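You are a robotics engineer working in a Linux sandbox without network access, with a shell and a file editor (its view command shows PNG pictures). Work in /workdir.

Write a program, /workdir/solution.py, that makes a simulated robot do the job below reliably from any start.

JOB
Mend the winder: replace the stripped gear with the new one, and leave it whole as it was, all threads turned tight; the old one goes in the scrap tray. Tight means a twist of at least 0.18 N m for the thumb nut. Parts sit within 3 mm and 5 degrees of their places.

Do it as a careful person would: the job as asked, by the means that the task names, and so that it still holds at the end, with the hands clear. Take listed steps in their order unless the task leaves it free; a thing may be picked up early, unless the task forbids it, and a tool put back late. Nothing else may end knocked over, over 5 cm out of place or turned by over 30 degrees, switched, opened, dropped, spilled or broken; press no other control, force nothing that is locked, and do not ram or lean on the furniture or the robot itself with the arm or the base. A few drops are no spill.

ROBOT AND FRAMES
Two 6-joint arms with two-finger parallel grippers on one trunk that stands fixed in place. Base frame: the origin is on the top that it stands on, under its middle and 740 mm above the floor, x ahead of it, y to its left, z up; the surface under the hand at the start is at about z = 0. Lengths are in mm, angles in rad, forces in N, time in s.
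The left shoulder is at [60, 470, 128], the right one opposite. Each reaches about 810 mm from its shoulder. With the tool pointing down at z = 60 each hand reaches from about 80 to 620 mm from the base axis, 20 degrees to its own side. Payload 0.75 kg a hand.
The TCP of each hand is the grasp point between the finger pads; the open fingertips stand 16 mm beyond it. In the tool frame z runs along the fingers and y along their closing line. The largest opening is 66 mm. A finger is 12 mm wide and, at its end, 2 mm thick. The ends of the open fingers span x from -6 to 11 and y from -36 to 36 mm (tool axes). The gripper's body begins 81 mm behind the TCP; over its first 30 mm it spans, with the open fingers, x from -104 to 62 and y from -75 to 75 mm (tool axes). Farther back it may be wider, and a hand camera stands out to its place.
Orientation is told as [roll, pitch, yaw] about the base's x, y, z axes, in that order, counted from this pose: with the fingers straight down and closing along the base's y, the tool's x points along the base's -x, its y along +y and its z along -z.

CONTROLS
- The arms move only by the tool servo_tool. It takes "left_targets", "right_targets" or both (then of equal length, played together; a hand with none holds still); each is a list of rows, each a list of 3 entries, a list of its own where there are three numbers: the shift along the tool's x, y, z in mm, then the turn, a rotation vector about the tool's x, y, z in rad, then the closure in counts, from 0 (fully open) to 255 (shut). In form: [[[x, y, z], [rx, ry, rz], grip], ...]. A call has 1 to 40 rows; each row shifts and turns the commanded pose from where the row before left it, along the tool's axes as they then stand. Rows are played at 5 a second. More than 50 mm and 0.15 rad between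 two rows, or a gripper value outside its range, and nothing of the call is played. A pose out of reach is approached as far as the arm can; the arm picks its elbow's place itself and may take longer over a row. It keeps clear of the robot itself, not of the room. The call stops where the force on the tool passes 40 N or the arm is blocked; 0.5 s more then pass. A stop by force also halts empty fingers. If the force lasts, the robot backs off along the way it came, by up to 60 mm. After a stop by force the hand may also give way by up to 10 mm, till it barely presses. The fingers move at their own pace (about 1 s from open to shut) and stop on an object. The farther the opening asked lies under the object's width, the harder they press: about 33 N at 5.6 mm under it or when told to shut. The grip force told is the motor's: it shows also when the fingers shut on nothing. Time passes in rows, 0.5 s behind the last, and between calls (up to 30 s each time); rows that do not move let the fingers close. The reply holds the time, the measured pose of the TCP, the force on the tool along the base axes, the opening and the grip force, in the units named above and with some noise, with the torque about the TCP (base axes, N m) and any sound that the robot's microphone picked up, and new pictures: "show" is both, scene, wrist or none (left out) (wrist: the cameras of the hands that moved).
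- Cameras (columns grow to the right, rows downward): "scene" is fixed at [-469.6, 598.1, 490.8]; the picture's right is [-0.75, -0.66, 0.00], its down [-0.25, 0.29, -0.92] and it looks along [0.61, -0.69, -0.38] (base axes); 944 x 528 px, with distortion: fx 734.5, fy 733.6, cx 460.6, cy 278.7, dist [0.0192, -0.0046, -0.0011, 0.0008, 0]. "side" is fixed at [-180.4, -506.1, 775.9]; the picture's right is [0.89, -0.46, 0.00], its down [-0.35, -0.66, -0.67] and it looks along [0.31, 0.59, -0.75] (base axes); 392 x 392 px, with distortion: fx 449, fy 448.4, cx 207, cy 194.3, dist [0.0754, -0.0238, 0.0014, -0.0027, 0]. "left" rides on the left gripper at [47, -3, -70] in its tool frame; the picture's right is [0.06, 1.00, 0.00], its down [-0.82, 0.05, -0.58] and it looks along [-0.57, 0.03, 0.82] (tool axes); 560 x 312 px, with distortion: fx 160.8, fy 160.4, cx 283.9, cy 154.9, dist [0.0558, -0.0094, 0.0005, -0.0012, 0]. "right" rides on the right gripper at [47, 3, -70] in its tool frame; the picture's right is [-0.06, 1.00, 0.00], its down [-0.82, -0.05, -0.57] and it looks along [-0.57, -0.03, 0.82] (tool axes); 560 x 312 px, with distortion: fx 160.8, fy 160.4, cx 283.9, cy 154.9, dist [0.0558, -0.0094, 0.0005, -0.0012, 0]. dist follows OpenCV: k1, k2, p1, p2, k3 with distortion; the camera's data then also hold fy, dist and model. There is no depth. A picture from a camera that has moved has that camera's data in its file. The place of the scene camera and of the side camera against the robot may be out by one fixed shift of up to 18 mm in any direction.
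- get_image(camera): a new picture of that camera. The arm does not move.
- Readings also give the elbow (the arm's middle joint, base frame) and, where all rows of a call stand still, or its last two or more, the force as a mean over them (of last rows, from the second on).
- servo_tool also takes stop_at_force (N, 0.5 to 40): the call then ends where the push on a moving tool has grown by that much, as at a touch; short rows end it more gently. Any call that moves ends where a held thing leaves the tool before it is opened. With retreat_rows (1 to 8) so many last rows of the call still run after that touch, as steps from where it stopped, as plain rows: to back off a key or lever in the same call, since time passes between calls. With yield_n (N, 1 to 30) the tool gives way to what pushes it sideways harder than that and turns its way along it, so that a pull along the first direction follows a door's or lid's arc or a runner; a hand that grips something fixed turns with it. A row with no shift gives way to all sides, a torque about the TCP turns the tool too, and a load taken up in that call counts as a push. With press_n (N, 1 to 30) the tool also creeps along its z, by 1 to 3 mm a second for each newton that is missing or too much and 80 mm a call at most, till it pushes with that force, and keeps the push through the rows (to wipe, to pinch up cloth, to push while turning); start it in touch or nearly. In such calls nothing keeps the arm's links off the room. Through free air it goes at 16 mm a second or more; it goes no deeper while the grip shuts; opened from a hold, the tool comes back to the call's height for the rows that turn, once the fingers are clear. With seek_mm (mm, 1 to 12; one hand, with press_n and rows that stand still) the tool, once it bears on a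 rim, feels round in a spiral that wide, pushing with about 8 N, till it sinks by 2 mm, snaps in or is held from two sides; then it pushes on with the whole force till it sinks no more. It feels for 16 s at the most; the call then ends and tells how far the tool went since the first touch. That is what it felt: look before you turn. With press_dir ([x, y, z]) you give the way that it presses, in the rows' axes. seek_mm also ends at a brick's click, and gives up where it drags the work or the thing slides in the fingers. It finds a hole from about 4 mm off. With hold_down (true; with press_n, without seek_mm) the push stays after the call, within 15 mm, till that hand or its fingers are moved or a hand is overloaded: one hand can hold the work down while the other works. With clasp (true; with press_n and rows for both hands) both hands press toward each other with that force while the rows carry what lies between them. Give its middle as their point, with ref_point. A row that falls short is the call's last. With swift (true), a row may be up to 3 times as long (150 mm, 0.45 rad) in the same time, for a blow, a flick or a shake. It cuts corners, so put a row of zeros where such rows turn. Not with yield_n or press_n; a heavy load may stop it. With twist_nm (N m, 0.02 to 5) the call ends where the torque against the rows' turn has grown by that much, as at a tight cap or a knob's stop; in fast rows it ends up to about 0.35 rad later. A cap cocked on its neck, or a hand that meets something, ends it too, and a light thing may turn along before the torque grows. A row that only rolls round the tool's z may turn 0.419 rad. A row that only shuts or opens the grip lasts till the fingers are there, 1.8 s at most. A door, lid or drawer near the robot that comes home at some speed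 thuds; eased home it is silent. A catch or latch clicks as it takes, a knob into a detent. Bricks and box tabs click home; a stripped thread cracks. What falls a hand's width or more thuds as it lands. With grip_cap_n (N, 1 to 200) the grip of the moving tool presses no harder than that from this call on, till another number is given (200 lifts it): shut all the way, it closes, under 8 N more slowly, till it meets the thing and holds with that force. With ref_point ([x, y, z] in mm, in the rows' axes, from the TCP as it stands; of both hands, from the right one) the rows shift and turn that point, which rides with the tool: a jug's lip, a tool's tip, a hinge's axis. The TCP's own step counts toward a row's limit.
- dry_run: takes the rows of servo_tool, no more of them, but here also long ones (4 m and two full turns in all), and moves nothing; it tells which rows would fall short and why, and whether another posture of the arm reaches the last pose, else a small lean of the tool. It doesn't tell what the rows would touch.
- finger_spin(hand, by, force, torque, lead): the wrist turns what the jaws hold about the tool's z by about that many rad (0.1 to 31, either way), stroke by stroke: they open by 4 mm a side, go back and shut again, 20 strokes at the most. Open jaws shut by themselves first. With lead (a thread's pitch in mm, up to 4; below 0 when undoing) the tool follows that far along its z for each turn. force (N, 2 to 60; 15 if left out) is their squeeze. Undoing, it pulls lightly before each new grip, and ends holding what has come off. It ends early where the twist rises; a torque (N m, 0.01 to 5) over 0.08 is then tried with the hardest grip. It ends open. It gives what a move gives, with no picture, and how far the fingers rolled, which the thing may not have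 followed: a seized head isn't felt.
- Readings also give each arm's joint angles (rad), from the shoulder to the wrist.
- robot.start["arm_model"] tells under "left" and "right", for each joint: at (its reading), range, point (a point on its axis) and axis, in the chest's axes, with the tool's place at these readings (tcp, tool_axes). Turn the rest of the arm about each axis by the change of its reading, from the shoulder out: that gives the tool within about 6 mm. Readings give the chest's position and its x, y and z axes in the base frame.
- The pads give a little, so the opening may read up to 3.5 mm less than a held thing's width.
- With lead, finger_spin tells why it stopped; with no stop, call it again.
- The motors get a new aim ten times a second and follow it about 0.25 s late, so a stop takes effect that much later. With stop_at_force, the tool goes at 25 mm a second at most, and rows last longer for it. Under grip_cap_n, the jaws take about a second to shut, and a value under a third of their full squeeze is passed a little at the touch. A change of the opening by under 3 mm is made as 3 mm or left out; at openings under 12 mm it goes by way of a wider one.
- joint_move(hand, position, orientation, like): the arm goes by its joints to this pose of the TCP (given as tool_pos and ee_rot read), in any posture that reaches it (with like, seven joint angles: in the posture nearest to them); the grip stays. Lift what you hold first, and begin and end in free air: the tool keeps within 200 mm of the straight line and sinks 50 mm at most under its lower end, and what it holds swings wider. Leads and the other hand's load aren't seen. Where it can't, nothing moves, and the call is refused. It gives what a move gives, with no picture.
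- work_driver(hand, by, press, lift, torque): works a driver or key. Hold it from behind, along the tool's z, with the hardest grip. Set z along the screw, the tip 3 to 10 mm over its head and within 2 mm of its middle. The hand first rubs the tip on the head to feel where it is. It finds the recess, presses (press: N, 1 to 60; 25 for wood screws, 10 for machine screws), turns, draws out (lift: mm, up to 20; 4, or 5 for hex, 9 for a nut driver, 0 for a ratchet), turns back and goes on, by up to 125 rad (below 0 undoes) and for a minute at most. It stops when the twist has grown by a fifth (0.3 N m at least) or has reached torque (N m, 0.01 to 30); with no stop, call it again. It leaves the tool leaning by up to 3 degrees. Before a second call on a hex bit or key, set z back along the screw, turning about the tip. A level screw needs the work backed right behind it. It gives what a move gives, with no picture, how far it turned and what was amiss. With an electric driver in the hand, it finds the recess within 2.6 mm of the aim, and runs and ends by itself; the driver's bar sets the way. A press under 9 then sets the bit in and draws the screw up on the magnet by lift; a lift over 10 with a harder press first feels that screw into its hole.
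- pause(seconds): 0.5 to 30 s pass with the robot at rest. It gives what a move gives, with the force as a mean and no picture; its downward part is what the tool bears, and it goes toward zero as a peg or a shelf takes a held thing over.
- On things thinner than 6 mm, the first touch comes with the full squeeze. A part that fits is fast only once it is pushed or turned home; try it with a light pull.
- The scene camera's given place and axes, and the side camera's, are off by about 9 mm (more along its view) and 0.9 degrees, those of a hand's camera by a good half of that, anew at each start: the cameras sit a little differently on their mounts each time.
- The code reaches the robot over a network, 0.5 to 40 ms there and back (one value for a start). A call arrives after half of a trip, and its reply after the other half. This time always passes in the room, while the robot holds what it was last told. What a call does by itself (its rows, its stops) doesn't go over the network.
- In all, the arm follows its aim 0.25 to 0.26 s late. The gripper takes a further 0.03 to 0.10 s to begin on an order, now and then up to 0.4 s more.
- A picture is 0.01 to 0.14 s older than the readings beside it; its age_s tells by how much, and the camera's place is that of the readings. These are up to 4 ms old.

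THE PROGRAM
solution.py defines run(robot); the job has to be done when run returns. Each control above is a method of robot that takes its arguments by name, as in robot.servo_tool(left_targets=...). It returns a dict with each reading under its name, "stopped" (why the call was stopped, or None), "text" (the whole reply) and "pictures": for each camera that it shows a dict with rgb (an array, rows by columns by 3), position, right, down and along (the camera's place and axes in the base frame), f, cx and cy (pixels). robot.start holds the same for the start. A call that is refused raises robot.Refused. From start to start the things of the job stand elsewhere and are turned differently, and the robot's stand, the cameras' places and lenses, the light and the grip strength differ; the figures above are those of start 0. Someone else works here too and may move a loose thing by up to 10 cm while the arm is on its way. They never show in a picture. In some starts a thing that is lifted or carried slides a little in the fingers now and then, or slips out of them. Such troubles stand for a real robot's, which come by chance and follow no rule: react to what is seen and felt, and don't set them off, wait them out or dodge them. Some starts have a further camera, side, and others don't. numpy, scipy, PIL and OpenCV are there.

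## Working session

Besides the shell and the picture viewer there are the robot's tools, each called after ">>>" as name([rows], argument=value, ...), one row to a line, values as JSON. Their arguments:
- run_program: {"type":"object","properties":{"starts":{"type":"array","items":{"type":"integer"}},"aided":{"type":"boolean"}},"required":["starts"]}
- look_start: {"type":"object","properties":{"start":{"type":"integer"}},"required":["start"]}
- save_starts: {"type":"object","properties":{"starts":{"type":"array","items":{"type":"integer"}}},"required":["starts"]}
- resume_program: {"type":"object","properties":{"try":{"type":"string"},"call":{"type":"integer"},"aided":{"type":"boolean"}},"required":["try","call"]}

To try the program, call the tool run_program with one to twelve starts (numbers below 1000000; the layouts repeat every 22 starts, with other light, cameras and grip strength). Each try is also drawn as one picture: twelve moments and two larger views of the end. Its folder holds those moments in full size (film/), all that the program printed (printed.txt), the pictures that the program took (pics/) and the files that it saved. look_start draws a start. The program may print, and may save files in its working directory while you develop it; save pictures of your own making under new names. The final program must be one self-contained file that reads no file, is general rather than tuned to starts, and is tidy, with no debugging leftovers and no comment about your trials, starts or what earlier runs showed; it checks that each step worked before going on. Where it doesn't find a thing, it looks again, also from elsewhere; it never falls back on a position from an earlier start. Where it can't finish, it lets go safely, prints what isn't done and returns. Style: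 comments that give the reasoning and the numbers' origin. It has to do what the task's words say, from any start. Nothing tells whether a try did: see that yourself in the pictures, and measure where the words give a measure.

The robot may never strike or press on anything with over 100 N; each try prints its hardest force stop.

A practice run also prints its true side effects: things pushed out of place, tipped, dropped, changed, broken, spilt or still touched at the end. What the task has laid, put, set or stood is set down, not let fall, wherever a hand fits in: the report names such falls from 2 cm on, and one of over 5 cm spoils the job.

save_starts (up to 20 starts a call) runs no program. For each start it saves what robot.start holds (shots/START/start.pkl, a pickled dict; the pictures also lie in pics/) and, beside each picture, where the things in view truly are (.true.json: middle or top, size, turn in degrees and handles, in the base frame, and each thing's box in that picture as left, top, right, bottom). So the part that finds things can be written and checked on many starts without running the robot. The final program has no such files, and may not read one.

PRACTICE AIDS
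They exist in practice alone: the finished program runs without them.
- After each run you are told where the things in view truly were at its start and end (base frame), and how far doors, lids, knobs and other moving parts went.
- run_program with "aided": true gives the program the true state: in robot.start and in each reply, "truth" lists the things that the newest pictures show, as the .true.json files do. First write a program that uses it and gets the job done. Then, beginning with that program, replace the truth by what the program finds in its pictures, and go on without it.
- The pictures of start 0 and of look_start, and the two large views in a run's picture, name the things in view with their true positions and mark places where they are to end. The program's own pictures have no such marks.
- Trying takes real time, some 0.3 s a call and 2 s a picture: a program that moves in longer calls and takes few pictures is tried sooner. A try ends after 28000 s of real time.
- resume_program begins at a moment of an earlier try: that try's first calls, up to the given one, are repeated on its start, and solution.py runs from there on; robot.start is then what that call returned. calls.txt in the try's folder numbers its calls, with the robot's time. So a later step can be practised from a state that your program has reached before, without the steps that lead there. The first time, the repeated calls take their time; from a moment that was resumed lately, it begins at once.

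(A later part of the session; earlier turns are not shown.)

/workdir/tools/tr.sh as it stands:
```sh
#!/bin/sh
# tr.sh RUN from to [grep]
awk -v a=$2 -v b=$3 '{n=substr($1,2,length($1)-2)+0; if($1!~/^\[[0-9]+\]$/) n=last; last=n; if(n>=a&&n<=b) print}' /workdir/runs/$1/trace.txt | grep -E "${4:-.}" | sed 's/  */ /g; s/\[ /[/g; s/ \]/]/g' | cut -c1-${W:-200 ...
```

>>> run_program(starts=[53,50,44,55,56,57,58,59,60,61,62,63], aided=true)

```text
start 53: the program ran to its end; ended at 345 s after 182 calls; force stops 0; side effects: none; picture: runs/028_start53/film.png
truly, at the start (base frame, mm): drive gear middle [285.0, 110.0, 47.0], turned -90.0 degrees; cone gear middle [285.0, 5.0, 44.0], turned -90.0 degrees; new gear middle [215.0, -167.0, 11.0], turned -138.0 degrees; gear cover middle [285.0, 65.0, 37.0], turned -90.0 degrees; thumb nut middle [285.0, 50.0, 65.0], turned -90.0 degrees; crank middle [285.0, 131.0, 88.0], turned -90.0 degrees; yarn cone middle [285.0, 5.0, 99.0], turned -90.0 degrees; winder scrap top [280.0, 340.0, 4.0], turned -90.0 degrees; leaflet middle [492.0, 286.0, 133.0], turned -92.0 degrees; scrap tray middle [280.0, 340.0, 11.0], turned -90.0 degrees
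truly, at the end (base frame, mm): drive gear middle [285.0, 110.0, 47.0], turned -90.0 degrees; cone gear middle [285.0, 5.0, 44.0], turned -89.0 degrees; new gear middle [285.0, 50.0, 29.0], turned -72.0 degrees; gear cover middle [140.0, 135.0, 21.0], turned -90.0 degrees; thumb nut middle [392.0, 14.0, 6.0], turned -63.0 degrees; crank middle [307.0, 224.0, 20.0], turned -180.0 degrees; yarn cone middle [163.0, -18.0, 41.0], turned -90.0 degrees; stripped gear middle [287.0, 338.0, 15.0], turned -161.0 degrees; winder scrap top [280.0, 340.0, 4.0], turned -90.0 degrees; scrap tray middle [280.0, 340.0, 11.0], turned -90.0 degrees; leaflet middle [492.0, 286.0, 133.0], turned -92.0 degrees
[171] While fitting the cover: no clear way leads there.
[172] While fitting the cover: a pose is out of reach.
[173] While fitting the cover: a pose is out of reach.
[174] While fitting the cover: a pose is out of reach.
[175] While fitting the cover: a pose is out of reach.
[176] While fitting the cover: a pose is out of reach.
[177] While fitting the cover: a pose is out of reach.
[178] While fitting the cover: a pose is out of reach.
[179] While fitting the cover: a pose is out of reach.
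[181] While fitting the cover: no clear way leads there.
[182] While giving up: a pose is out of reach.
[182] While giving up: no clear way leads there.
[182] Stopped, as it went wrong too often. Not done: fitting the cover; screwing the thumb nut tight; fitting the crank; fitting the yarn cone; taking the hands away.

start 50: the program ran to its end; ended at 561 s after 302 calls; force stops 0; side effects: none; picture: runs/028_start50/film.png
truly, at the start (base frame, mm): drive gear middle [235.0, 210.0, 47.0], turned -90.0 degrees; cone gear middle [235.0, 105.0, 44.0], turned -90.0 degrees; new gear middle [194.0, -73.0, 11.0], turned -177.0 degrees; gear cover middle [235.0, 165.0, 37.0], turned -90.0 degrees; thumb nut middle [235.0, 150.0, 65.0], turned -90.0 degrees; crank middle [235.0, 231.0, 88.0], turned -90.0 degrees; yarn cone middle [235.0, 105.0, 99.0], turned -90.0 degrees; winder scrap top [230.0, 440.0, 4.0], turned -90.0 degrees; scrap tray middle [230.0, 440.0, 11.0], turned -90.0 degrees; leaflet middle [531.0, 248.0, 133.0], turned -83.0 degrees; yarn cake middle [565.0, -355.0, 30.0], turned -180.0 degrees; yarn cake middle [600.0, -460.0, 30.0], turned -180.0 degrees
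truly, at the end (base frame, mm): drive gear middle [235.0, 210.0, 47.0], turned -90.0 degrees; cone gear middle [235.0, 105.0, 44.0], turned -90.0 degrees; new gear middle [235.0, 150.0, 29.0], turned -108.0 degrees; gear cover middle [236.0, 165.0, 37.0], turned -90.0 degrees; thumb nut middle [235.0, 150.0, 65.0], turned -69.0 degrees; crank middle [235.0, 231.0, 88.0], turned -90.0 degrees; yarn cone middle [235.0, 105.0, 99.0], turned -89.0 degrees; stripped gear middle [234.0, 440.0, 15.0], turned -143.0 degrees; winder scrap top [230.0, 440.0, 4.0], turned -90.0 degrees; scrap tray middle [230.0, 440.0, 11.0], turned -90.0 degrees; leaflet middle [531.0, 248.0, 133.0], turned -83.0 degrees; yarn cake middle [565.0, -355.0, 30.0], turned -180.0 degrees; yarn cake middle [600.0, -460.0, 30.0], turned -180.0 degrees
[302] The winder is mended.

start 44: the program ran to its end; ended at 623 s after 333 calls; force stops 0; side effects: none; picture: runs/028_start44/film.png
truly, at the start (base frame, mm): drive gear middle [135.0, 60.0, 47.0], turned -90.0 degrees; cone gear middle [135.0, -45.0, 44.0], turned -90.0 degrees; new gear middle [46.0, -242.0, 11.0], turned 80.0 degrees; gear cover middle [135.0, 15.0, 37.0], turned -90.0 degrees; thumb nut middle [135.0, 0.0, 65.0], turned -90.0 degrees; crank middle [135.0, 81.0, 88.0], turned -90.0 degrees; yarn cone middle [135.0, -45.0, 99.0], turned -90.0 degrees; winder scrap top [130.0, 290.0, 4.0], turned -90.0 degrees; leaflet middle [390.0, 130.0, 133.0], turned -86.0 degrees; scrap tray middle [130.0, 290.0, 11.0], turned -90.0 degrees
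truly, at the end (base frame, mm): drive gear middle [135.0, 60.0, 47.0], turned -90.0 degrees; cone gear middle [135.0, -45.0, 44.0], turned -90.0 degrees; new gear middle [135.0, 0.0, 29.0], turned 180.0 degrees; gear cover middle [135.0, 14.0, 37.0], turned -90.0 degrees; thumb nut middle [135.0, 0.0, 65.0], turned -134.0 degrees; crank middle [135.0, 81.0, 88.0], turned -90.0 degrees; yarn cone middle [135.0, -45.0, 99.0], turned -90.0 degrees; stripped gear middle [130.0, 291.0, 15.0], turned -18.0 degrees; winder scrap top [130.0, 290.0, 4.0], turned -90.0 degrees; yarn cake middle [465.0, -505.0, 30.0], turned -180.0 degrees; yarn cake middle [500.0, -400.0, 30.0], turned -180.0 degrees; yarn cake middle [500.0, -610.0, 30.0], turned -180.0 degrees; scrap tray middle [130.0, 290.0, 11.0], turned -90.0 degrees; leaflet middle [390.0, 130.0, 133.0], turned -86.0 degrees
[333] The winder is mended.

start 55: the program ran to its end; ended at 620 s after 339 calls; force stops 0; side effects: none; picture: runs/028_start55/film.png
truly, at the start (base frame, mm): drive gear middle [285.0, 210.0, 47.0], turned -90.0 degrees; cone gear middle [285.0, 105.0, 44.0], turned -90.0 degrees; new gear middle [251.0, -83.0, 11.0], turned 51.0 degrees; gear cover middle [285.0, 165.0, 37.0], turned -90.0 degrees; thumb nut middle [285.0, 150.0, 65.0], turned -90.0 degrees; crank middle [285.0, 231.0, 88.0], turned -90.0 degrees; yarn cone middle [285.0, 105.0, 99.0], turned -90.0 degrees; winder scrap top [280.0, 440.0, 4.0], turned -90.0 degrees; scrap tray middle [280.0, 440.0, 11.0], turned -90.0 degrees; leaflet middle [598.0, 290.0, 133.0], turned -89.0 degrees; yarn cake middle [615.0, -355.0, 30.0], turned -180.0 degrees
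truly, at the end (base frame, mm): drive gear middle [285.0, 210.0, 47.0], turned -89.0 degrees; cone gear middle [285.0, 105.0, 44.0], turned -90.0 degrees; new gear middle [285.0, 150.0, 29.0], turned 126.0 degrees; gear cover middle [285.0, 164.0, 37.0], turned -90.0 degrees; thumb nut middle [285.0, 150.0, 65.0], turned -53.0 degrees; crank middle [285.0, 232.0, 88.0], turned -90.0 degrees; yarn cone middle [285.0, 105.0, 99.0], turned -90.0 degrees; stripped gear middle [280.0, 442.0, 15.0], turned -161.0 degrees; winder scrap top [280.0, 440.0, 4.0], turned -90.0 degrees; scrap tray middle [280.0, 440.0, 11.0], turned -90.0 degrees; leaflet middle [598.0, 290.0, 133.0], turned -89.0 degrees; yarn cake middle [615.0, -355.0, 30.0], turned -180.0 degrees
[339] The winder is mended.

start 56: the program ran to its end; ended at 621 s after 320 calls; force stops 0; side effects: none; picture: runs/028_start56/film.png
truly, at the start (base frame, mm): drive gear middle [235.0, 260.0, 47.0], turned -90.0 degrees; cone gear middle [235.0, 155.0, 44.0], turned -90.0 degrees; new gear middle [167.0, -16.0, 11.0], turned -177.0 degrees; gear cover middle [235.0, 215.0, 37.0], turned -90.0 degrees; thumb nut middle [235.0, 200.0, 65.0], turned -90.0 degrees; crank middle [235.0, 281.0, 88.0], turned -90.0 degrees; yarn cone middle [235.0, 155.0, 99.0], turned -90.0 degrees; winder scrap top [230.0, 490.0, 4.0], turned -90.0 degrees; leaflet middle [456.0, 244.0, 133.0], turned -90.0 degrees; scrap tray middle [230.0, 490.0, 11.0], turned -90.0 degrees; yarn cake middle [600.0, -410.0, 30.0], turned -180.0 degrees; yarn cake middle [565.0, -305.0, 30.0], turned -180.0 degrees
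truly, at the end (base frame, mm): drive gear middle [235.0, 260.0, 47.0], turned -90.0 degrees; cone gear middle [235.0, 155.0, 44.0], turned -90.0 degrees; new gear middle [235.0, 200.0, 29.0], turned -108.0 degrees; gear cover middle [235.0, 215.0, 37.0], turned -90.0 degrees; thumb nut middle [235.0, 200.0, 65.0], turned -51.0 degrees; crank middle [235.0, 281.0, 88.0], turned -90.0 degrees; yarn cone middle [235.0, 155.0, 99.0], turned -90.0 degrees; stripped gear middle [231.0, 490.0, 15.0], turned 179.0 degrees; winder scrap top [230.0, 490.0, 4.0], turned -90.0 degrees; scrap tray middle [230.0, 490.0, 11.0], turned -90.0 degrees; leaflet middle [456.0, 244.0, 133.0], turned -90.0 degrees; yarn cake middle [600.0, -410.0, 30.0], turned -180.0 degrees; yarn cake middle [565.0, -305.0, 30.0], turned -180.0 degrees
[320] The winder is mended.

start 57: the program ran to its end; ended at 615 s after 338 calls; force stops 0; side effects: none; picture: runs/028_start57/film.png
truly, at the start (base frame, mm): drive gear middle [135.0, 60.0, 47.0], turned -90.0 degrees; cone gear middle [135.0, -45.0, 44.0], turned -90.0 degrees; new gear middle [239.0, -108.0, 11.0], turned -31.0 degrees; gear cover middle [135.0, 15.0, 37.0], turned -90.0 degrees; thumb nut middle [135.0, 0.0, 65.0], turned -90.0 degrees; crank middle [135.0, 81.0, 88.0], turned -90.0 degrees; yarn cone middle [135.0, -45.0, 99.0], turned -90.0 degrees; winder scrap top [130.0, 290.0, 4.0], turned -90.0 degrees; leaflet middle [344.0, 176.0, 133.0], turned -95.0 degrees; scrap tray middle [130.0, 290.0, 11.0], turned -90.0 degrees
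truly, at the end (base frame, mm): drive gear middle [135.0, 60.0, 47.0], turned -90.0 degrees; cone gear middle [135.0, -45.0, 44.0], turned -90.0 degrees; new gear middle [135.0, 0.0, 29.0], turned 90.0 degrees; gear cover middle [135.0, 14.0, 37.0], turned -90.0 degrees; thumb nut middle [135.0, 0.0, 65.0], turned -61.0 degrees; crank middle [135.0, 82.0, 88.0], turned -90.0 degrees; yarn cone middle [135.0, -45.0, 99.0], turned -90.0 degrees; stripped gear middle [129.0, 291.0, 15.0], turned -16.0 degrees; winder scrap top [130.0, 290.0, 4.0], turned -90.0 degrees; yarn cake middle [465.0, -505.0, 30.0], turned -180.0 degrees; yarn cake middle [500.0, -400.0, 30.0], turned -180.0 degrees; leaflet middle [344.0, 176.0, 133.0], turned -95.0 degrees; yarn cake middle [500.0, -610.0, 30.0], turned -180.0 degrees; scrap tray middle [130.0, 290.0, 11.0], turned -90.0 degrees
[338] The winder is mended.

start 58: the program ran to its end; ended at 597 s after 324 calls; force stops 0; side effects: none; picture: runs/028_start58/film.png
truly, at the start (base frame, mm): drive gear middle [235.0, 110.0, 47.0], turned -90.0 degrees; cone gear middle [235.0, 5.0, 44.0], turned -90.0 degrees; new gear middle [135.0, -220.0, 11.0], turned 176.0 degrees; gear cover middle [235.0, 65.0, 37.0], turned -90.0 degrees; thumb nut middle [235.0, 50.0, 65.0], turned -90.0 degrees; crank middle [235.0, 131.0, 88.0], turned -90.0 degrees; yarn cone middle [235.0, 5.0, 99.0], turned -90.0 degrees; winder scrap top [230.0, 340.0, 4.0], turned -90.0 degrees; leaflet middle [463.0, 216.0, 133.0], turned -88.0 degrees; scrap tray middle [230.0, 340.0, 11.0], turned -90.0 degrees; yarn cake middle [600.0, -350.0, 30.0], turned 180.0 degrees
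truly, at the end (base frame, mm): drive gear middle [235.0, 110.0, 47.0], turned -90.0 degrees; cone gear middle [235.0, 5.0, 44.0], turned -90.0 degrees; new gear middle [235.0, 50.0, 29.0], turned -108.0 degrees; gear cover middle [235.0, 65.0, 37.0], turned -90.0 degrees; thumb nut middle [235.0, 50.0, 65.0], turned -52.0 degrees; crank middle [235.0, 132.0, 88.0], turned -90.0 degrees; yarn cone middle [235.0, 5.0, 99.0], turned -90.0 degrees; stripped gear middle [232.0, 341.0, 15.0], turned -145.0 degrees; winder scrap top [230.0, 340.0, 4.0], turned -90.0 degrees; scrap tray middle [230.0, 340.0, 11.0], turned -90.0 degrees; leaflet middle [463.0, 216.0, 133.0], turned -88.0 degrees; yarn cake middle [565.0, -455.0, 30.0], turned 180.0 degrees; yarn cake middle [600.0, -560.0, 30.0], turned 180.0 degrees
[324] The winder is mended.

start 59: the program ran to its end; ended at 602 s after 295 calls; force stops 0; side effects: none; picture: runs/028_start59/film.png
truly, at the start (base frame, mm): drive gear middle [285.0, 210.0, 47.0], turned -90.0 degrees; cone gear middle [285.0, 105.0, 44.0], turned -90.0 degrees; new gear middle [125.0, 14.0, 11.0], turned -83.0 degrees; gear cover middle [285.0, 165.0, 37.0], turned -90.0 degrees; thumb nut middle [285.0, 150.0, 65.0], turned -90.0 degrees; crank middle [285.0, 231.0, 88.0], turned -90.0 degrees; yarn cone middle [285.0, 105.0, 99.0], turned -90.0 degrees; winder scrap top [280.0, 440.0, 4.0], turned -90.0 degrees; scrap tray middle [280.0, 440.0, 11.0], turned -90.0 degrees; leaflet middle [508.0, 288.0, 133.0], turned -83.0 degrees; yarn cake middle [615.0, -355.0, 30.0], turned -180.0 degrees
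truly, at the end (base frame, mm): drive gear middle [285.0, 210.0, 47.0], turned -90.0 degrees; cone gear middle [285.0, 105.0, 44.0], turned -90.0 degrees; new gear middle [285.0, 150.0, 29.0], turned 17.0 degrees; gear cover middle [285.0, 165.0, 37.0], turned -90.0 degrees; thumb nut middle [285.0, 150.0, 65.0], turned -33.0 degrees; crank middle [285.0, 232.0, 88.0], turned -90.0 degrees; yarn cone middle [285.0, 105.0, 99.0], turned -90.0 degrees; stripped gear middle [286.0, 439.0, 15.0], turned -162.0 degrees; winder scrap top [280.0, 440.0, 4.0], turned -90.0 degrees; scrap tray middle [280.0, 440.0, 11.0], turned -90.0 degrees; leaflet middle [508.0, 288.0, 133.0], turned -83.0 degrees; yarn cake middle [615.0, -355.0, 30.0], turned -180.0 degrees; yarn cake middle [650.0, -460.0, 30.0], turned -180.0 degrees
[295] The winder is mended.

start 60: the program ran to its end; ended at 602 s after 314 calls; force stops 0; side effects: none; picture: runs/028_start60/film.png
truly, at the start (base frame, mm): drive gear middle [135.0, 60.0, 47.0], turned -90.0 degrees; cone gear middle [135.0, -45.0, 44.0], turned -90.0 degrees; new gear middle [203.0, -205.0, 11.0], turned -74.0 degrees; gear cover middle [135.0, 15.0, 37.0], turned -90.0 degrees; thumb nut middle [135.0, 0.0, 65.0], turned -90.0 degrees; crank middle [135.0, 81.0, 88.0], turned -90.0 degrees; yarn cone middle [135.0, -45.0, 99.0], turned -90.0 degrees; winder scrap top [130.0, 290.0, 4.0], turned -90.0 degrees; leaflet middle [456.0, 218.0, 133.0], turned -82.0 degrees; scrap tray middle [130.0, 290.0, 11.0], turned -90.0 degrees
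truly, at the end (base frame, mm): drive gear middle [135.0, 60.0, 47.0], turned -90.0 degrees; cone gear middle [135.0, -45.0, 44.0], turned -90.0 degrees; new gear middle [135.0, 0.0, 29.0], turned 35.0 degrees; gear cover middle [135.0, 15.0, 37.0], turned -90.0 degrees; thumb nut middle [135.0, 0.0, 65.0], turned -66.0 degrees; crank middle [135.0, 81.0, 88.0], turned -90.0 degrees; yarn cone middle [135.0, -45.0, 99.0], turned -90.0 degrees; stripped gear middle [129.0, 291.0, 15.0], turned -17.0 degrees; winder scrap top [130.0, 290.0, 4.0], turned -90.0 degrees; yarn cake middle [465.0, -505.0, 30.0], turned 180.0 degrees; yarn cake middle [500.0, -400.0, 30.0], turned 180.0 degrees; leaflet middle [456.0, 218.0, 133.0], turned -82.0 degrees; yarn cake middle [500.0, -610.0, 30.0], turned 180.0 degrees; scrap tray middle [130.0, 290.0, 11.0], turned -90.0 degrees
[314] The winder is mended.

start 61: the program ran to its end; ended at 605 s after 304 calls; force stops 0; side effects: none; picture: runs/028_start61/film.png
truly, at the start (base frame, mm): drive gear middle [235.0, 210.0, 47.0], turned -90.0 degrees; cone gear middle [235.0, 105.0, 44.0], turned -90.0 degrees; new gear middle [117.0, 39.0, 11.0], turned 57.0 degrees; gear cover middle [235.0, 165.0, 37.0], turned -90.0 degrees; thumb nut middle [235.0, 150.0, 65.0], turned -90.0 degrees; crank middle [235.0, 231.0, 88.0], turned -90.0 degrees; yarn cone middle [235.0, 105.0, 99.0], turned -90.0 degrees; winder scrap top [230.0, 440.0, 4.0], turned -90.0 degrees; scrap tray middle [230.0, 440.0, 11.0], turned -90.0 degrees; leaflet middle [467.0, 170.0, 133.0], turned -110.0 degrees; yarn cake middle [565.0, -355.0, 30.0], turned -180.0 degrees; yarn cake middle [600.0, -460.0, 30.0], turned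 -180.0 degrees
truly, at the end (base frame, mm): drive gear middle [235.0, 210.0, 47.0], turned -89.0 degrees; cone gear middle [235.0, 105.0, 44.0], turned -90.0 degrees; new gear middle [235.0, 150.0, 29.0], turned 144.0 degrees; gear cover middle [235.0, 164.0, 37.0], turned -90.0 degrees; thumb nut middle [235.0, 150.0, 65.0], turned -40.0 degrees; crank middle [235.0, 231.0, 88.0], turned -89.0 degrees; yarn cone middle [235.0, 105.0, 99.0], turned -89.0 degrees; stripped gear middle [230.0, 441.0, 15.0], turned -144.0 degrees; winder scrap top [230.0, 440.0, 4.0], turned -90.0 degrees; scrap tray middle [230.0, 440.0, 11.0], turned -90.0 degrees; leaflet middle [467.0, 170.0, 133.0], turned -110.0 degrees; yarn cake middle [565.0, -355.0, 30.0], turned -180.0 degrees; yarn cake middle [600.0, -460.0, 30.0], turned -180.0 degrees
[97] While taking the cover off: the cover slipped out of the fingers.
[304] The winder is mended.

start 62: the program ran to its end; ended at 596 s after 326 calls; force stops 0; side effects: none; picture: runs/028_start62/film.png
truly, at the start (base frame, mm): drive gear middle [235.0, 160.0, 47.0], turned -90.0 degrees; cone gear middle [235.0, 55.0, 44.0], turned -90.0 degrees; new gear middle [143.0, -187.0, 11.0], turned -100.0 degrees; gear cover middle [235.0, 115.0, 37.0], turned -90.0 degrees; thumb nut middle [235.0, 100.0, 65.0], turned -90.0 degrees; crank middle [235.0, 181.0, 88.0], turned -90.0 degrees; yarn cone middle [235.0, 55.0, 99.0], turned -90.0 degrees; winder scrap top [230.0, 390.0, 4.0], turned -90.0 degrees; scrap tray middle [230.0, 390.0, 11.0], turned -90.0 degrees; leaflet middle [483.0, 199.0, 133.0], turned -103.0 degrees; yarn cake middle [565.0, -405.0, 30.0], turned -180.0 degrees; yarn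 cake middle [600.0, -510.0, 30.0], turned -180.0 degrees
truly, at the end (base frame, mm): drive gear middle [235.0, 160.0, 47.0], turned -89.0 degrees; cone gear middle [235.0, 55.0, 44.0], turned -90.0 degrees; new gear middle [235.0, 100.0, 29.0], turned -36.0 degrees; gear cover middle [236.0, 114.0, 37.0], turned -90.0 degrees; thumb nut middle [235.0, 100.0, 65.0], turned -44.0 degrees; crank middle [234.0, 181.0, 88.0], turned -89.0 degrees; yarn cone middle [235.0, 55.0, 99.0], turned -90.0 degrees; stripped gear middle [232.0, 392.0, 15.0], turned -161.0 degrees; winder scrap top [230.0, 390.0, 4.0], turned -90.0 degrees; scrap tray middle [230.0, 390.0, 11.0], turned -90.0 degrees; yarn cake middle [565.0, -405.0, 30.0], turned -180.0 degrees; leaflet middle [483.0, 199.0, 133.0], turned -103.0 degrees; yarn cake middle [600.0, -510.0, 30.0], turned -180.0 degrees; yarn cake middle [600.0, -300.0, 30.0], turned -180.0 degrees
[326] The winder is mended.

start 63: the program ran to its end; ended at 678 s after 353 calls; force stops 1, the hardest at 40 N; side effects: none; picture: runs/028_start63/film.png
truly, at the start (base frame, mm): drive gear middle [285.0, 210.0, 47.0], turned -90.0 degrees; cone gear middle [285.0, 105.0, 44.0], turned -90.0 degrees; new gear middle [234.0, -78.0, 11.0], turned -16.0 degrees; gear cover middle [285.0, 165.0, 37.0], turned -90.0 degrees; thumb nut middle [285.0, 150.0, 65.0], turned -90.0 degrees; crank middle [285.0, 231.0, 88.0], turned -90.0 degrees; yarn cone middle [285.0, 105.0, 99.0], turned -90.0 degrees; winder scrap top [280.0, 440.0, 4.0], turned -90.0 degrees; scrap tray middle [280.0, 440.0, 11.0], turned -90.0 degrees; leaflet middle [509.0, 368.0, 133.0], turned -104.0 degrees; yarn cake middle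 [615.0, -355.0, 30.0], turned -180.0 degrees
truly, at the end (base frame, mm): drive gear middle [285.0, 210.0, 47.0], turned -90.0 degrees; cone gear middle [285.0, 105.0, 44.0], turned -90.0 degrees; new gear middle [285.0, 150.0, 29.0], turned 54.0 degrees; gear cover middle [285.0, 164.0, 37.0], turned -90.0 degrees; thumb nut middle [285.0, 150.0, 65.0], turned -57.0 degrees; crank middle [285.0, 231.0, 88.0], turned -90.0 degrees; yarn cone middle [285.0, 105.0, 99.0], turned -89.0 degrees; stripped gear middle [287.0, 441.0, 15.0], turned -161.0 degrees; winder scrap top [280.0, 440.0, 4.0], turned -90.0 degrees; scrap tray middle [280.0, 440.0, 11.0], turned -90.0 degrees; leaflet middle [509.0, 368.0, 133.0], turned -104.0 degrees
[286] While fitting the crank: the crank does not sit right.
[353] The winder is mended.
```

```bash
cd /workdir/tools; W=220 ./tr.sh 028_start53 150 183 | grep -v -E "cpu|band"; grep -E "spot|=====" ../runs/028_start53/trace.txt
```

```text
[167] touch 55.0 hand [-0.5 1.7 46.5] yaw 1.27 w 20.6 F [10.6 20.1 11.3] Tz 0.00 load [-0.4 -0.8 17.7]
[168] fix r True 0.72/166 hand [0.1 1.9 46.3] yaw 1.27 moved [0.7 0.3 -0.2] 0.2deg
[168] grasp new gear 0.81 in hand [2.2 -0. 28.7] lean [0.1 -0.5] w 20.6 load [0.1 -0.7 17.7] yaw 72.0 tilt 1.2 | TRUE [0. 0. 29.] yaw 18 tilt 1 z [17.0, 40.0]
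[169] relax hand [0.1 2. 46.4] yaw 1.27 w 20.6 F [-3. -8.4 -4.7] Tz 0.04 load [0.1 -0.6 17.8]
[170] fingers 38 gf 0.1 hand [-0.3 2.1 46.5] yaw 1.27 w 38.4 F [5.4 12.6 1.8] Tz 0.02
[171] move 1 miss [-0.9 -0.4 -0.9] hand [-2.5 2.5 100.6] yaw 1.27 w 38.4 F [-10.5 -24.7 -6.] Tz 0.01
[171] fix r True 0.80/212 hand [-2.7 2.4 99.9] yaw 1.27 moved [-0.3 -0. -0.6] 0.1deg
[171] track new gear True 0.97/141 [0.2 -0.6 18.] yaw 72.0 tilt 0.8 | TRUE [0. 0. 29.] yaw 18 tilt 0 z [18.0, 40.0]
[171] ===== fitting the cover t=322
[171] PRINT While fitting the cover: no clear way leads there.
[172] sync hand [-4.2 2.4 94.8] yaw 1.28 w 38.4 F [-2.3 -3.9 1.7] Tz 0.00
[172] PRINT While fitting the cover: a pose is out of reach.
[173] sync hand [-4.7 1.8 90.1] yaw 1.28 w 38.4 F [-1. -2.4 2.8] Tz -0.03
[173] PRINT While fitting the cover: a pose is out of reach.
[174] sync hand [-4.9 1.2 85.2] yaw 1.28 w 38.4 F [1.4 3.2 4.9] Tz 0.01
[174] PRINT While fitting the cover: a pose is out of reach.
[175] sync hand [-5.1 0.3 79.1] yaw 1.28 w 38.4 F [-5.2 -12.4 0.2] Tz 0.00
[175] PRINT While fitting the cover: a pose is out of reach.
[176] sync hand [-5.7 -0.9 72.9] yaw 1.28 w 38.4 F [-1.2 -2.7 2.1] Tz 0.00
[176] PRINT While fitting the cover: a pose is out of reach.
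[177] sync hand [-6.3 -2.2 66.] yaw 1.28 w 38.4 F [-7.7 -18.5 -2.4] Tz 0.02
[177] PRINT While fitting the cover: a pose is out of reach.
[178] sync hand [-6.4 -2.7 61.2] yaw 1.28 w 38.4 F [1.7 2.3 4.1] Tz -0.02
[178] PRINT While fitting the cover: a pose is out of reach.
[179] sync hand [-7.3 -4.3 54.2] yaw 1.28 w 38.4 F [-4. -8.3 0.8] Tz -0.02
[179] PRINT While fitting the cover: a pose is out of reach.
[180] sync hand [-7.4 -4.9 49.7] yaw 1.28 w 38.4 F [0.4 1. 4.5] Tz 0.04
[181] move 1 miss [0.1 0.1 2.1] hand [-7.3 -4.8 106.8] yaw 1.28 w 38.4 F [-5.6 -13.6 -1.9] Tz 0.02
[181] fix r True 0.85/216 hand [-7.2 -4.4 107.5] yaw 1.28 moved [0.1 0.4 0.7] 0.1deg
[181] PRINT While fitting the cover: no clear way leads there.
[182] sync hand [-7.7 -4.9 101.3] yaw 1.28 w 38.4 F [-2.3 -6.4 1.4] Tz 0.01
[182] PRINT While giving up: a pose is out of reach.
[182] PRINT While giving up: no clear way leads there.
[182] PRINT Stopped, as it went wrong too often. Not done: fitting the cover; screwing the thumb nut tight; fitting the crank; fitting the yarn cone; taking the hands away.
[0] ===== finding the winder and the parts t=0
[11] ===== bringing the new gear within reach t=39
[11] ===== taking the yarn cone off t=39
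[27] spot cover [-143.8   72.2    0. ] yaw -0.0 tilt 0.0
[27] spot yarn cone [-121.4  -67.5    0. ] yaw -0.0 tilt 0.0
[35] ===== taking the crank off t=80
[41] spot cover [-143.8   72.2    0. ] yaw -0.0 tilt 0.0
[41] spot crank [ -5.5 174.5   3.5] yaw -90.0 tilt 17.2
[49] ===== taking the thumb nut off t=109
[93] spot cover [-143.8   72.2    0. ] yaw -0.0 tilt 0.0
[93] spot thumb nut [108.  -33.6   0. ] yaw -0.0 tilt 0.0
[103] ===== taking the cover off t=216
[108] spot cover [-143.8   72.2    0. ] yaw -0.0 tilt 0.0
[116] ===== putting the stripped gear in the tray t=243
[131] ===== fitting the new gear t=270
[171] ===== fitting the cover t=322
[182] cpu {'align': 4.9, 'find_mount': 1.2, '__init__': 1.2, 'sync': 0.0, 'choose_route': 5.2, 'move': 2.0, 'find': 2.5, 'fix': 5.0, 'align_thing': 2.2, 'fit': 1.4, 'locate': 2.3, 'choose_viewpoint': 0.7, 'attempt': 47.9, 'choose_grip': 10.9, 'settle': 0.3, 'move_fingers': 0.1, 'bear_down': 0.0, 'relax': 0.0, 'check_grasp': 0.9, 'choose_spot': 20.2, 'choose_turn': 1.6, 'touch': 0.1, 'roll': 0.2, 'dip': 0.0}
```

```bash
cd /workdir/tools; W=200 ./tr.sh 028_start63 266 318 | grep -v -E " fix |bear"; echo; W=200 ./tr.sh 025_start46 250 300 | grep -v -E " fix |bear"
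```

```text
[267] touch 8.2 hand [0.7 58.3 82.7] yaw -1.31 w 21.8 F [2.6 -1.8 20.3] Tz 0.01 load [0.3 59.9 63.9]
[279] > stopped in row 1 (left hand): the force on the tool passed its limit at 40 N (the readings are from after the stop); the commanded pose is now the measured one
[280] sync hand [1. 58.8 82.5] yaw -1.30 w 21.5 F [-1. 1.1 8.] Tz -0.02 load [0.6 60.3 63.7]
[281] grasp crank 0.75 in hand [2.6 -0.2 17.5] lean [-6.6 0.2] w 21.5 load [0.4 61.1 65.] yaw -6.3 tilt 6.1 | TRUE [3. 79. 91.] yaw -6 tilt 6 z [63.0, 118.0]
[282] roll 0.11 True hand [0.9 58.8 82.6] yaw -1.20 w 21.5 F [1. -1.4 9.7] Tz -0.04 load [0.1 61. 65.]
[283] grasp crank 0.77 in hand [2.5 -0.2 17.6] lean [-6.6 0.3] w 21.5 load [0.2 60.8 64.7] yaw -0.3 tilt 5.9 | TRUE [1. 79. 91.] yaw 0 tilt 6 z [63.0, 118.0]
[284] relax hand [1.1 58.6 82.9] yaw -1.20 w 21.5 F [-3.3 3.3 0.] Tz 0.00 load [0.3 60.8 65.3]
[285] fingers 39.8 gf 0.0 hand [1.6 58.7 82.8] yaw -1.20 w 39.6 F [0.6 0.3 0.2] Tz 0.01
[286] move 1 miss [1.2 -0.7 -0.1] hand [1.8 58.3 137.6] yaw -1.20 w 39.6 F [0.1 0.2 -9.2] Tz 0.00
[286] find crank []
[286] track crank True 0.53/146 0.88/142 [0.4 60.2 66.8] yaw 3.4 tilt 6.1 | TRUE [-1. 83. 87.] yaw 4 tilt 6 z [60.0, 114.0]
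[286] PRINT While fitting the crank: the crank does not sit right.
[287] sync hand [1.8 57.9 138.8] yaw -1.20 w 39.6 F [0.4 0.7 4.7] Tz -0.01
[288] move 1 miss [0.5 0.6 -0.2] hand [2.3 58.4 179.8] yaw -1.20 w 39.6 F [-0.4 -0.5 -9.3] Tz 0.02
[289] move 1 miss [-0.4 1.1 1.] hand [-0.4 67.3 143.2] yaw -1.25 w 39.6 F [9.4 -11.9 2.3] Tz -0.04
[289] track crank True 0.90/144 [0.4 60.3 66.8] yaw 3.2 tilt 6.2 | TRUE [-1. 83. 87.] yaw 4 tilt 6 z [60.0, 114.0]
[290] move 1 miss [0.4 0.5 0.] hand [0.9 63. 105.3] yaw -1.26 w 39.6 F [1.5 -1.1 6.6] Tz -0.02
[290] track crank True 0.86/142 [0.1 60.2 66.3] yaw 3.4 tilt 6.2 | TRUE [-1. 83. 87.] yaw 4 tilt 6 z [60.0, 114.0]
[290] settle 0.6 hand [0.7 63.3 104.9] yaw -1.26 w 39.6 F [1.5 -1.1 6.6] Tz -0.02
[291] move 1 miss [0.4 0.2 -0.5] hand [0.9 60.7 86.4] yaw -1.24 w 39.6 F [0.7 -1.5 6.9] Tz -0.05
[291] track crank True 0.87/144 [0.2 60.3 66.1] yaw 3.2 tilt 6.4 | TRUE [-1. 83. 87.] yaw 4 tilt 6 z [60.0, 114.0]
[291] settle 0.9 hand [1.1 60.9 86.2] yaw -1.24 w 39.6 F [0.7 -1.5 6.9] Tz -0.05
[292] fingers 0 gf 31.7 hand [0.9 61.3 85.1] yaw -1.25 w 22.2 F [0.8 0.8 4.9] Tz 0.00
[293] move 1 miss [1.8 0.4 0.5] hand [2.3 59.1 111.5] yaw -1.25 w 22.2 F [-8.5 10.7 -3.8] Tz 0.02 load [1.9 60.3 92.5]
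[293] grasp crank 0.78 in hand [1.7 -0.2 19.2] lean [0.4 -0.2] w 22.2 load [1.4 60.5 92.3] yaw 3.5 tilt 0.4 | TRUE [0. 81. 116.] yaw 4 tilt 0 z [92.0, 139.0]
[294] move 1 miss [1.4 0.4 0.8] hand [2.1 58.6 114.] yaw -1.31 w 22.2 F [0.3 1. -8.4] Tz 0.02 load [1.4 60.4 94.8]
[294] grasp crank 0.83 in hand [1.7 -0.4 19.] lean [0.4 -0.3] w 22.2 load [1.2 60.1 95.2] yaw -0.3 tilt 0.3 | TRUE [2. 80. 118.] yaw 1 tilt 0 z [95.0, 142.0]
[295] move 1 miss [-0.6 1. -0.6] hand [0.3 59.3 98.4] yaw -1.30 w 22.2 F [1.2 -1.2 6.1] Tz -0.08 load [-0.6 61. 79.4]
[295] grasp crank 0.79 in hand [1.7 -0.5 18.9] lean [0.5 -0.3] w 22.2 load [-0.8 61.3 79.4] yaw -0.1 tilt 0.2 | TRUE [0. 82. 103.] yaw 1 tilt 0 z [79.0, 126.0]
[296] settle 0.4 hand [1.4 58.2 98.2] yaw -1.30 w 22.2 F [5.6 -7.9 -3.2] Tz 0.03 load [0.5 59.7 79.3]
[297] dip 6.3 hand [1.4 58.4 95.] yaw -1.31 w 22.2 F [-6.1 4.5 8.2] Tz 0.04 load [0.4 60. 76.2]
[298] touch 20.2 hand [1.8 58. 95.] yaw -1.31 w 22.2 F [-5.6 3.7 14.] Tz 0.00 load [0.8 59.6 76.2]
[299] > the left tool went since the first touch: [-1.8, 1.6, -11.2]
[300] sync hand [0.5 59.5 83.7] yaw -1.31 w 21.8 F [-0.3 -0.2 7.3] Tz -0.02 load [-0.3 60.8 64.8]
[300] seek hand [0.5 59.5 83.7] yaw -1.31 w 21.8 F [-0.3 -0.2 7.3] Tz -0.02 load [-0.3 60.8 64.8]
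[302] touch 8.8 hand [1.1 58.5 83.7] yaw -1.31 w 21.8 F [-0.1 -0.4 16.5] Tz -0.02 load [0.4 59.8 64.7]
[306] > heard: snap
[307] grasp crank 0.83 in hand [2.1 -0.5 18.4] lean [-0.9 -0.1] w 21.8 load [-0.4 60.9 64.1] yaw -3.0 tilt 0.7 | TRUE [1. 81. 88.] yaw -2 tilt 0 z [64.0, 112.0]
[308] roll 0.05 True hand [0.6 59.1 82.4] yaw -1.27 w 21.8 F [-1.7 2.9 22.6] Tz -0.18 load [-0.3 60.8 64.]
[309] grasp crank 0.76 in hand [2.4 -0.5 18.3] lean [-0.8 0.3] w 21.8 load [-0.3 61.1 64.1] yaw -1.9 tilt 0.4 | TRUE [1. 81. 88.] yaw -1 tilt 0 z [64.0, 111.0]
[310] roll 0.03 True hand [0.6 59.2 82.3] yaw -1.24 w 21.8 F [1.4 -1.7 23.8] Tz -0.13 load [-0.3 61.1 63.9]
[311] relax hand [0.5 59. 82.3] yaw -1.24 w 21.8 F [4.1 -1.8 4.8] Tz -0.02 load [-0.5 61. 63.9]
[312] fingers 39.8 gf 0.1 hand [0.5 59.1 82.3] yaw -1.24 w 39.6 F [2.2 -1.8 1.7] Tz 0.01
[313] move 1 miss [0.2 -1.3 1.1] hand [-0.4 58. 138.3] yaw -1.24 w 39.6 F [1.2 0.6 -9.6] Tz 0.05
[313] track crank True 0.84/144 [0.4 60.5 64.7] yaw 0.0 tilt 0.3 | TRUE [0. 81. 88.] yaw 0 tilt 0 z [64.0, 111.0]
[313] ===== fitting the yarn cone t=613
[314] move 1 miss [-0.1 -1.6 0.3] hand [-120.3 -143.7 124.9] yaw 0.00 w 51.8 F [-3.8 19.1 -4.7] Tz -0.02
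[314] find yarn cone [('0.94', [-123.0, -142.0, 0.0], 0), ('0.72', [-84.0, -134.0, 14.0], 53), ('0.72', [-84.0, -137.0, 14.0], 53), ('0.72', [-84.0, -138.0, 14.0], 53)]
[314] track yarn cone True 0.70/182 0.70/182 0.41/178 0.36/177 0.44/176 0.71/182 [-123.4 -142.2 0.4] yaw -0.1 tilt 0.1 | TRUE [-122. -143. 41.] yaw 0 tilt 0 z [0.0, 81.0]
[315] move 1 miss [0.4 -0.3 0.3] hand [-120.9 -142.3 88.7] yaw 0.00 w 51.8 F [1.7 -3.8 6.2] Tz -0.01
[315] find yarn cone [('0.93', [-123.0, -141.0, 0.0], 0), ('0.82', [-85.0, -134.0, 14.0], 53), ('0.82', [-85.0, -138.0, 14.0], 53), ('0.68', [-73.0, -138.0, 29.0], 101)]
[315] track yarn cone True 0.70/172 0.71/172 0.33/173 0.35/174 0.36/170 0.70/173 [-123.4 -141.7 -0.5] yaw -0.1 tilt 0.1 | TRUE [-122. -143. 41.] yaw 0 tilt 0 z [0.0, 81.0]
[315] settle 0.4 hand [-120.8 -142.1 88.1] yaw 0.00 w 51.8 F [1.7 -3.8 6.2] Tz -0.01
[316] move 1 miss [0.7 0.8 0.1] hand [-120.5 -140.9 69.6] yaw -0.00 w 51.8 F [1.5 -4. 5.] Tz 0.07
[316] track yarn cone True 0.77/169 [-123.3 -141.7 -0.7] yaw -0.1 tilt 0.2 | TRUE [-122. -143. 41.] yaw 0 tilt 0 z [0.0, 81.0]
[317] settle 0.2 hand [-121.3 -141.6 69.3] yaw -0.00 w 51.8 F [-0.4 -0.5 -0.6] Tz -0.10
[318] fingers 0 gf 31.0 hand [-121.3 -141.7 69.5] yaw 0.01 w 30.7 F [1.1 -3.3 -0.4] Tz 0.02

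[251] touch 20.2 hand [1.3 56.6 96.8] yaw -1.32 w 22.6 F [-2.6 3.3 13.5] Tz -0.04 load [0.8 58.3 76.1]
[252] > the left tool went since the first touch: [0.0, 0.4, -11.4]
[253] sync hand [1.3 57.1 85.5] yaw -1.32 w 22.6 F [0.2 1. 7.8] Tz 0.02 load [1. 58.7 64.8]
[253] seek hand [1.3 57.1 85.5] yaw -1.32 w 22.6 F [0.2 1. 7.8] Tz 0.02 load [1. 58.7 64.8]
[254] touch 8.8 hand [1.4 57. 85.4] yaw -1.32 w 22.6 F [2.1 -2. 14.] Tz 0.03 load [1.1 58.6 64.7]
[264] grasp crank 0.53 in hand [2.9 -0. 20.1] lean [-7.9 -0.1] w 22.3 load [0.7 60.5 64.3] yaw -1.6 tilt 8.1 | TRUE [1. 78. 91.] yaw -2 tilt 9 z [63.0, 120.0]
[265] > heard: snap
[265] roll 0.03 True hand [1.1 58.7 80.7] yaw -1.30 w 21.4 F [-2.1 5.6 26.4] Tz -0.16 load [0.3 61.7 60.6]
[266] grasp crank 0.44 in hand [2.4 0.1 17.1] lean [-7.4 -0.3] w 21.4 load [0.4 61.2 63.6] yaw -1.1 tilt 8.1 | TRUE [2. 81. 88.] yaw -6 tilt 1 z [64.0, 112.0]
[267] relax hand [1.2 58.3 81.1] yaw -1.29 w 21.4 F [2.1 -0.5 -0.8] Tz 0.01 load [0.6 60.9 64.]
[268] fingers 39.8 gf 0.2 hand [0.3 58.2 80.9] yaw -1.29 w 40.3 F [0.4 -1.8 0.] Tz -0.01
[269] move 1 miss [-0.5 -0.2 0.2] hand [-0.2 57.4 136.1] yaw -1.29 w 40.3 F [-0.6 -1.2 -9.8] Tz -0.03
[269] track crank True 0.92/129 [0.3 60. 64.6] yaw -6.4 tilt 0.1 | TRUE [2. 81. 88.] yaw -6 tilt 0 z [64.0, 111.0]
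[269] PRINT While fitting the crank: the crank does not sit right.
[270] sync hand [-0.5 56.6 135.6] yaw -1.29 w 40.3 F [-0.6 1.1 4.9] Tz -0.02
[271] move 1 miss [0.1 -0.1 -0.5] hand [-0.4 56.5 179.5] yaw -1.29 w 40.3 F [-0.3 -0.8 -9.7] Tz 0.03
[272] move 1 miss [0. -0.2 -2.8] hand [1. 61.7 137.3] yaw 1.19 w 40.3 F [-1.2 1.8 2.8] Tz -0.03
[272] track crank True 0.89/153 [0.1 60.7 64.2] yaw -6.8 tilt 1.5 | TRUE [2. 81. 88.] yaw -6 tilt 0 z [64.0, 111.0]
[273] move 1 miss [-0.4 0.1 -0.3] hand [0.6 63.6 102.4] yaw 1.19 w 40.3 F [0.5 -2.1 6.9] Tz -0.02
[273] track crank True 0.88/157 [-0.1 61. 64.8] yaw -6.7 tilt 1.2 | TRUE [2. 81. 88.] yaw -6 tilt 0 z [64.0, 111.0]
[273] settle 0.5 hand [0.6 64.1 102.3] yaw 1.19 w 40.3 F [0.5 -2.1 6.9] Tz -0.02
[274] move 1 miss [0.6 -0.3 -0.7] hand [1.2 62.9 84.6] yaw 1.19 w 40.3 F [3. -1.4 7.] Tz -0.02
[274] track crank True 0.81/158 [0. 61. 64.9] yaw -6.7 tilt 1.2 | TRUE [2. 81. 88.] yaw -6 tilt 0 z [64.0, 111.0]
[274] settle 0.8 hand [1.4 62.9 84.6] yaw 1.19 w 40.3 F [3. -1.4 7.] Tz -0.02
[275] fingers 0 gf 32.5 hand [0.8 63.4 82.7] yaw 1.19 w 22.0 F [3. -3.5 8.6] Tz -0.04
[276] > heard: pop
[276] move 1 miss [-0.2 0.1 0.7] hand [0.6 62.1 110.5] yaw 1.19 w 22.0 F [0.3 0.6 -9.5] Tz -0.02 load [-0.2 59.9 92.7]
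[276] grasp crank 0.83 in hand [1.4 0. 18.7] lean [0. -0.1] w 22.0 load [-0.1 60.7 91.8] yaw -6.3 tilt 0.4 | TRUE [2. 80. 115.] yaw -6 tilt 0 z [92.0, 139.0]
[277] move 1 miss [-0.1 0.1 -1.1] hand [0.3 61.5 111.6] yaw 1.30 w 22.0 F [-7.5 13.1 -3.2] Tz 0.00 load [-0.1 60.1 92.9]
[277] grasp crank 0.85 in hand [1.5 -0. 18.6] lean [-0. -0.] w 22.0 load [0.2 59.7 92.7] yaw 0.0 tilt 0.1 | TRUE [0. 80. 117.] yaw 1 tilt 0 z [93.0, 140.0]
[278] move 1 miss [0.2 -0.4 -0.9] hand [0.6 61. 97.7] yaw 1.30 w 22.0 F [1.7 -2.1 7.] Tz 0.00 load [0.1 59.6 79.1]
[278] grasp crank 0.83 in hand [1.5 0. 18.6] lean [-0. -0.1] w 22.0 load [0.5 59.7 79.1] yaw 0.1 tilt 0.2 | TRUE [0. 80. 103.] yaw 1 tilt 0 z [79.0, 127.0]
[278] settle 1.0 hand [0.9 61.1 97.7] yaw 1.30 w 22.0 F [1.7 -2.1 7.] Tz 0.00 load [0.5 59.7 79.1]
[279] dip 6.1 hand [1.1 60.9 93.1] yaw 1.30 w 22.0 F [-0.3 1.7 3.7] Tz -0.01 load [0.6 59.6 74.4]
[284] touch 18.4 hand [1.5 61. 83.8] yaw 1.30 w 22.0 F [2.6 -0.8 18.] Tz 0.02 load [1. 59.8 65.1]
[290] > heard: snap
[291] grasp crank 0.86 in hand [1.5 0.1 18.2] lean [-1.1 -0.1] w 21.7 load [0.4 61.2 63.9] yaw 0.9 tilt 1.0 | TRUE [-1. 81. 88.] yaw 2 tilt 1 z [64.0, 112.0]
[292] relax hand [1.3 62.2 82.5] yaw 1.30 w 21.7 F [2.6 -3.2 2.3] Tz -0.01 load [0.6 61.1 64.2]
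[293] fingers 39.8 gf 0.1 hand [1.6 61.7 81.8] yaw 1.30 w 39.7 F [3. -5. 1.4] Tz 0.04
[294] move 1 miss [-0.6 0.8 -0.1] hand [1.3 61.7 136.7] yaw 1.30 w 39.7 F [-0.8 -0.4 -10.1] Tz 0.03
[294] track crank True 0.91/154 [0.6 60.4 64.3] yaw 1.6 tilt 0.4 | TRUE [-1. 81. 88.] yaw 2 tilt 0 z [64.0, 111.0]
[294] ===== fitting the yarn cone t=572
[295] move 1 miss [-0.4 1.2 0.2] hand [-116.1 -86.6 125.4] yaw 0.01 w 51.8 F [-3.9 19.3 -4.] Tz 0.04
[295] track yarn cone True 0.86/178 [-117.5 -87.5 0.4] yaw 0.1 tilt 0.3 | TRUE [-117. -88. 41.] yaw 0 tilt 0 z [0.0, 81.0]
[296] move 1 miss [0.3 0.8 -0.1] hand [-115. -86.2 88.3] yaw 0.00 w 51.8 F [0.5 -4.8 6.7] Tz 0.05
[296] track yarn cone True 0.90/165 [-117.7 -87.6 0.3] yaw 0.1 tilt 0.4 | TRUE [-117. -88. 41.] yaw 0 tilt 0 z [0.0, 81.0]
[296] settle 0.6 hand [-114.9 -86.2 88.4] yaw 0.01 w 51.8 F [0.5 -4.8 6.7] Tz 0.05
[297] move 1 miss [-0. 1.4 -0.9] hand [-115.5 -85.6 69.4] yaw 0.01 w 51.8 F [0.8 -3.7 5.9] Tz 0.00
[297] track yarn cone True 0.91/160 [-117.6 -87.6 0.3] yaw 0.1 tilt 0.4 | TRUE [-117. -88. 41.] yaw 0 tilt 0 z [0.0, 81.0]
[298] settle 0.9 hand [-115.5 -86.5 69.4] yaw -0.00 w 51.8 F [-2.1 8.3 -6.] Tz -0.05
[299] fingers 0 gf 33.1 hand [-115.5 -87.8 71.3] yaw -0.00 w 30.7 F [-2.3 11.6 -0.5] Tz -0.02
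[300] move 1 miss [0.2 0.2 0.4] hand [-115.3 -87.6 87.6] yaw -0.00 w 30.7 F [-0.6 1.5 -10.3] Tz -0.02 load [-117.3 -88.7 16.7]
[300] grasp yarn cone 0.91 in hand [1.9 0.4 69.6] lean [-0.1 -0.4] w 30.7 load [-117.2 -88.1 17.9] yaw 0.1 tilt 0.5 | TRUE [-117. -89. 59.] yaw 0 tilt 0 z [18.0, 99.0]
```

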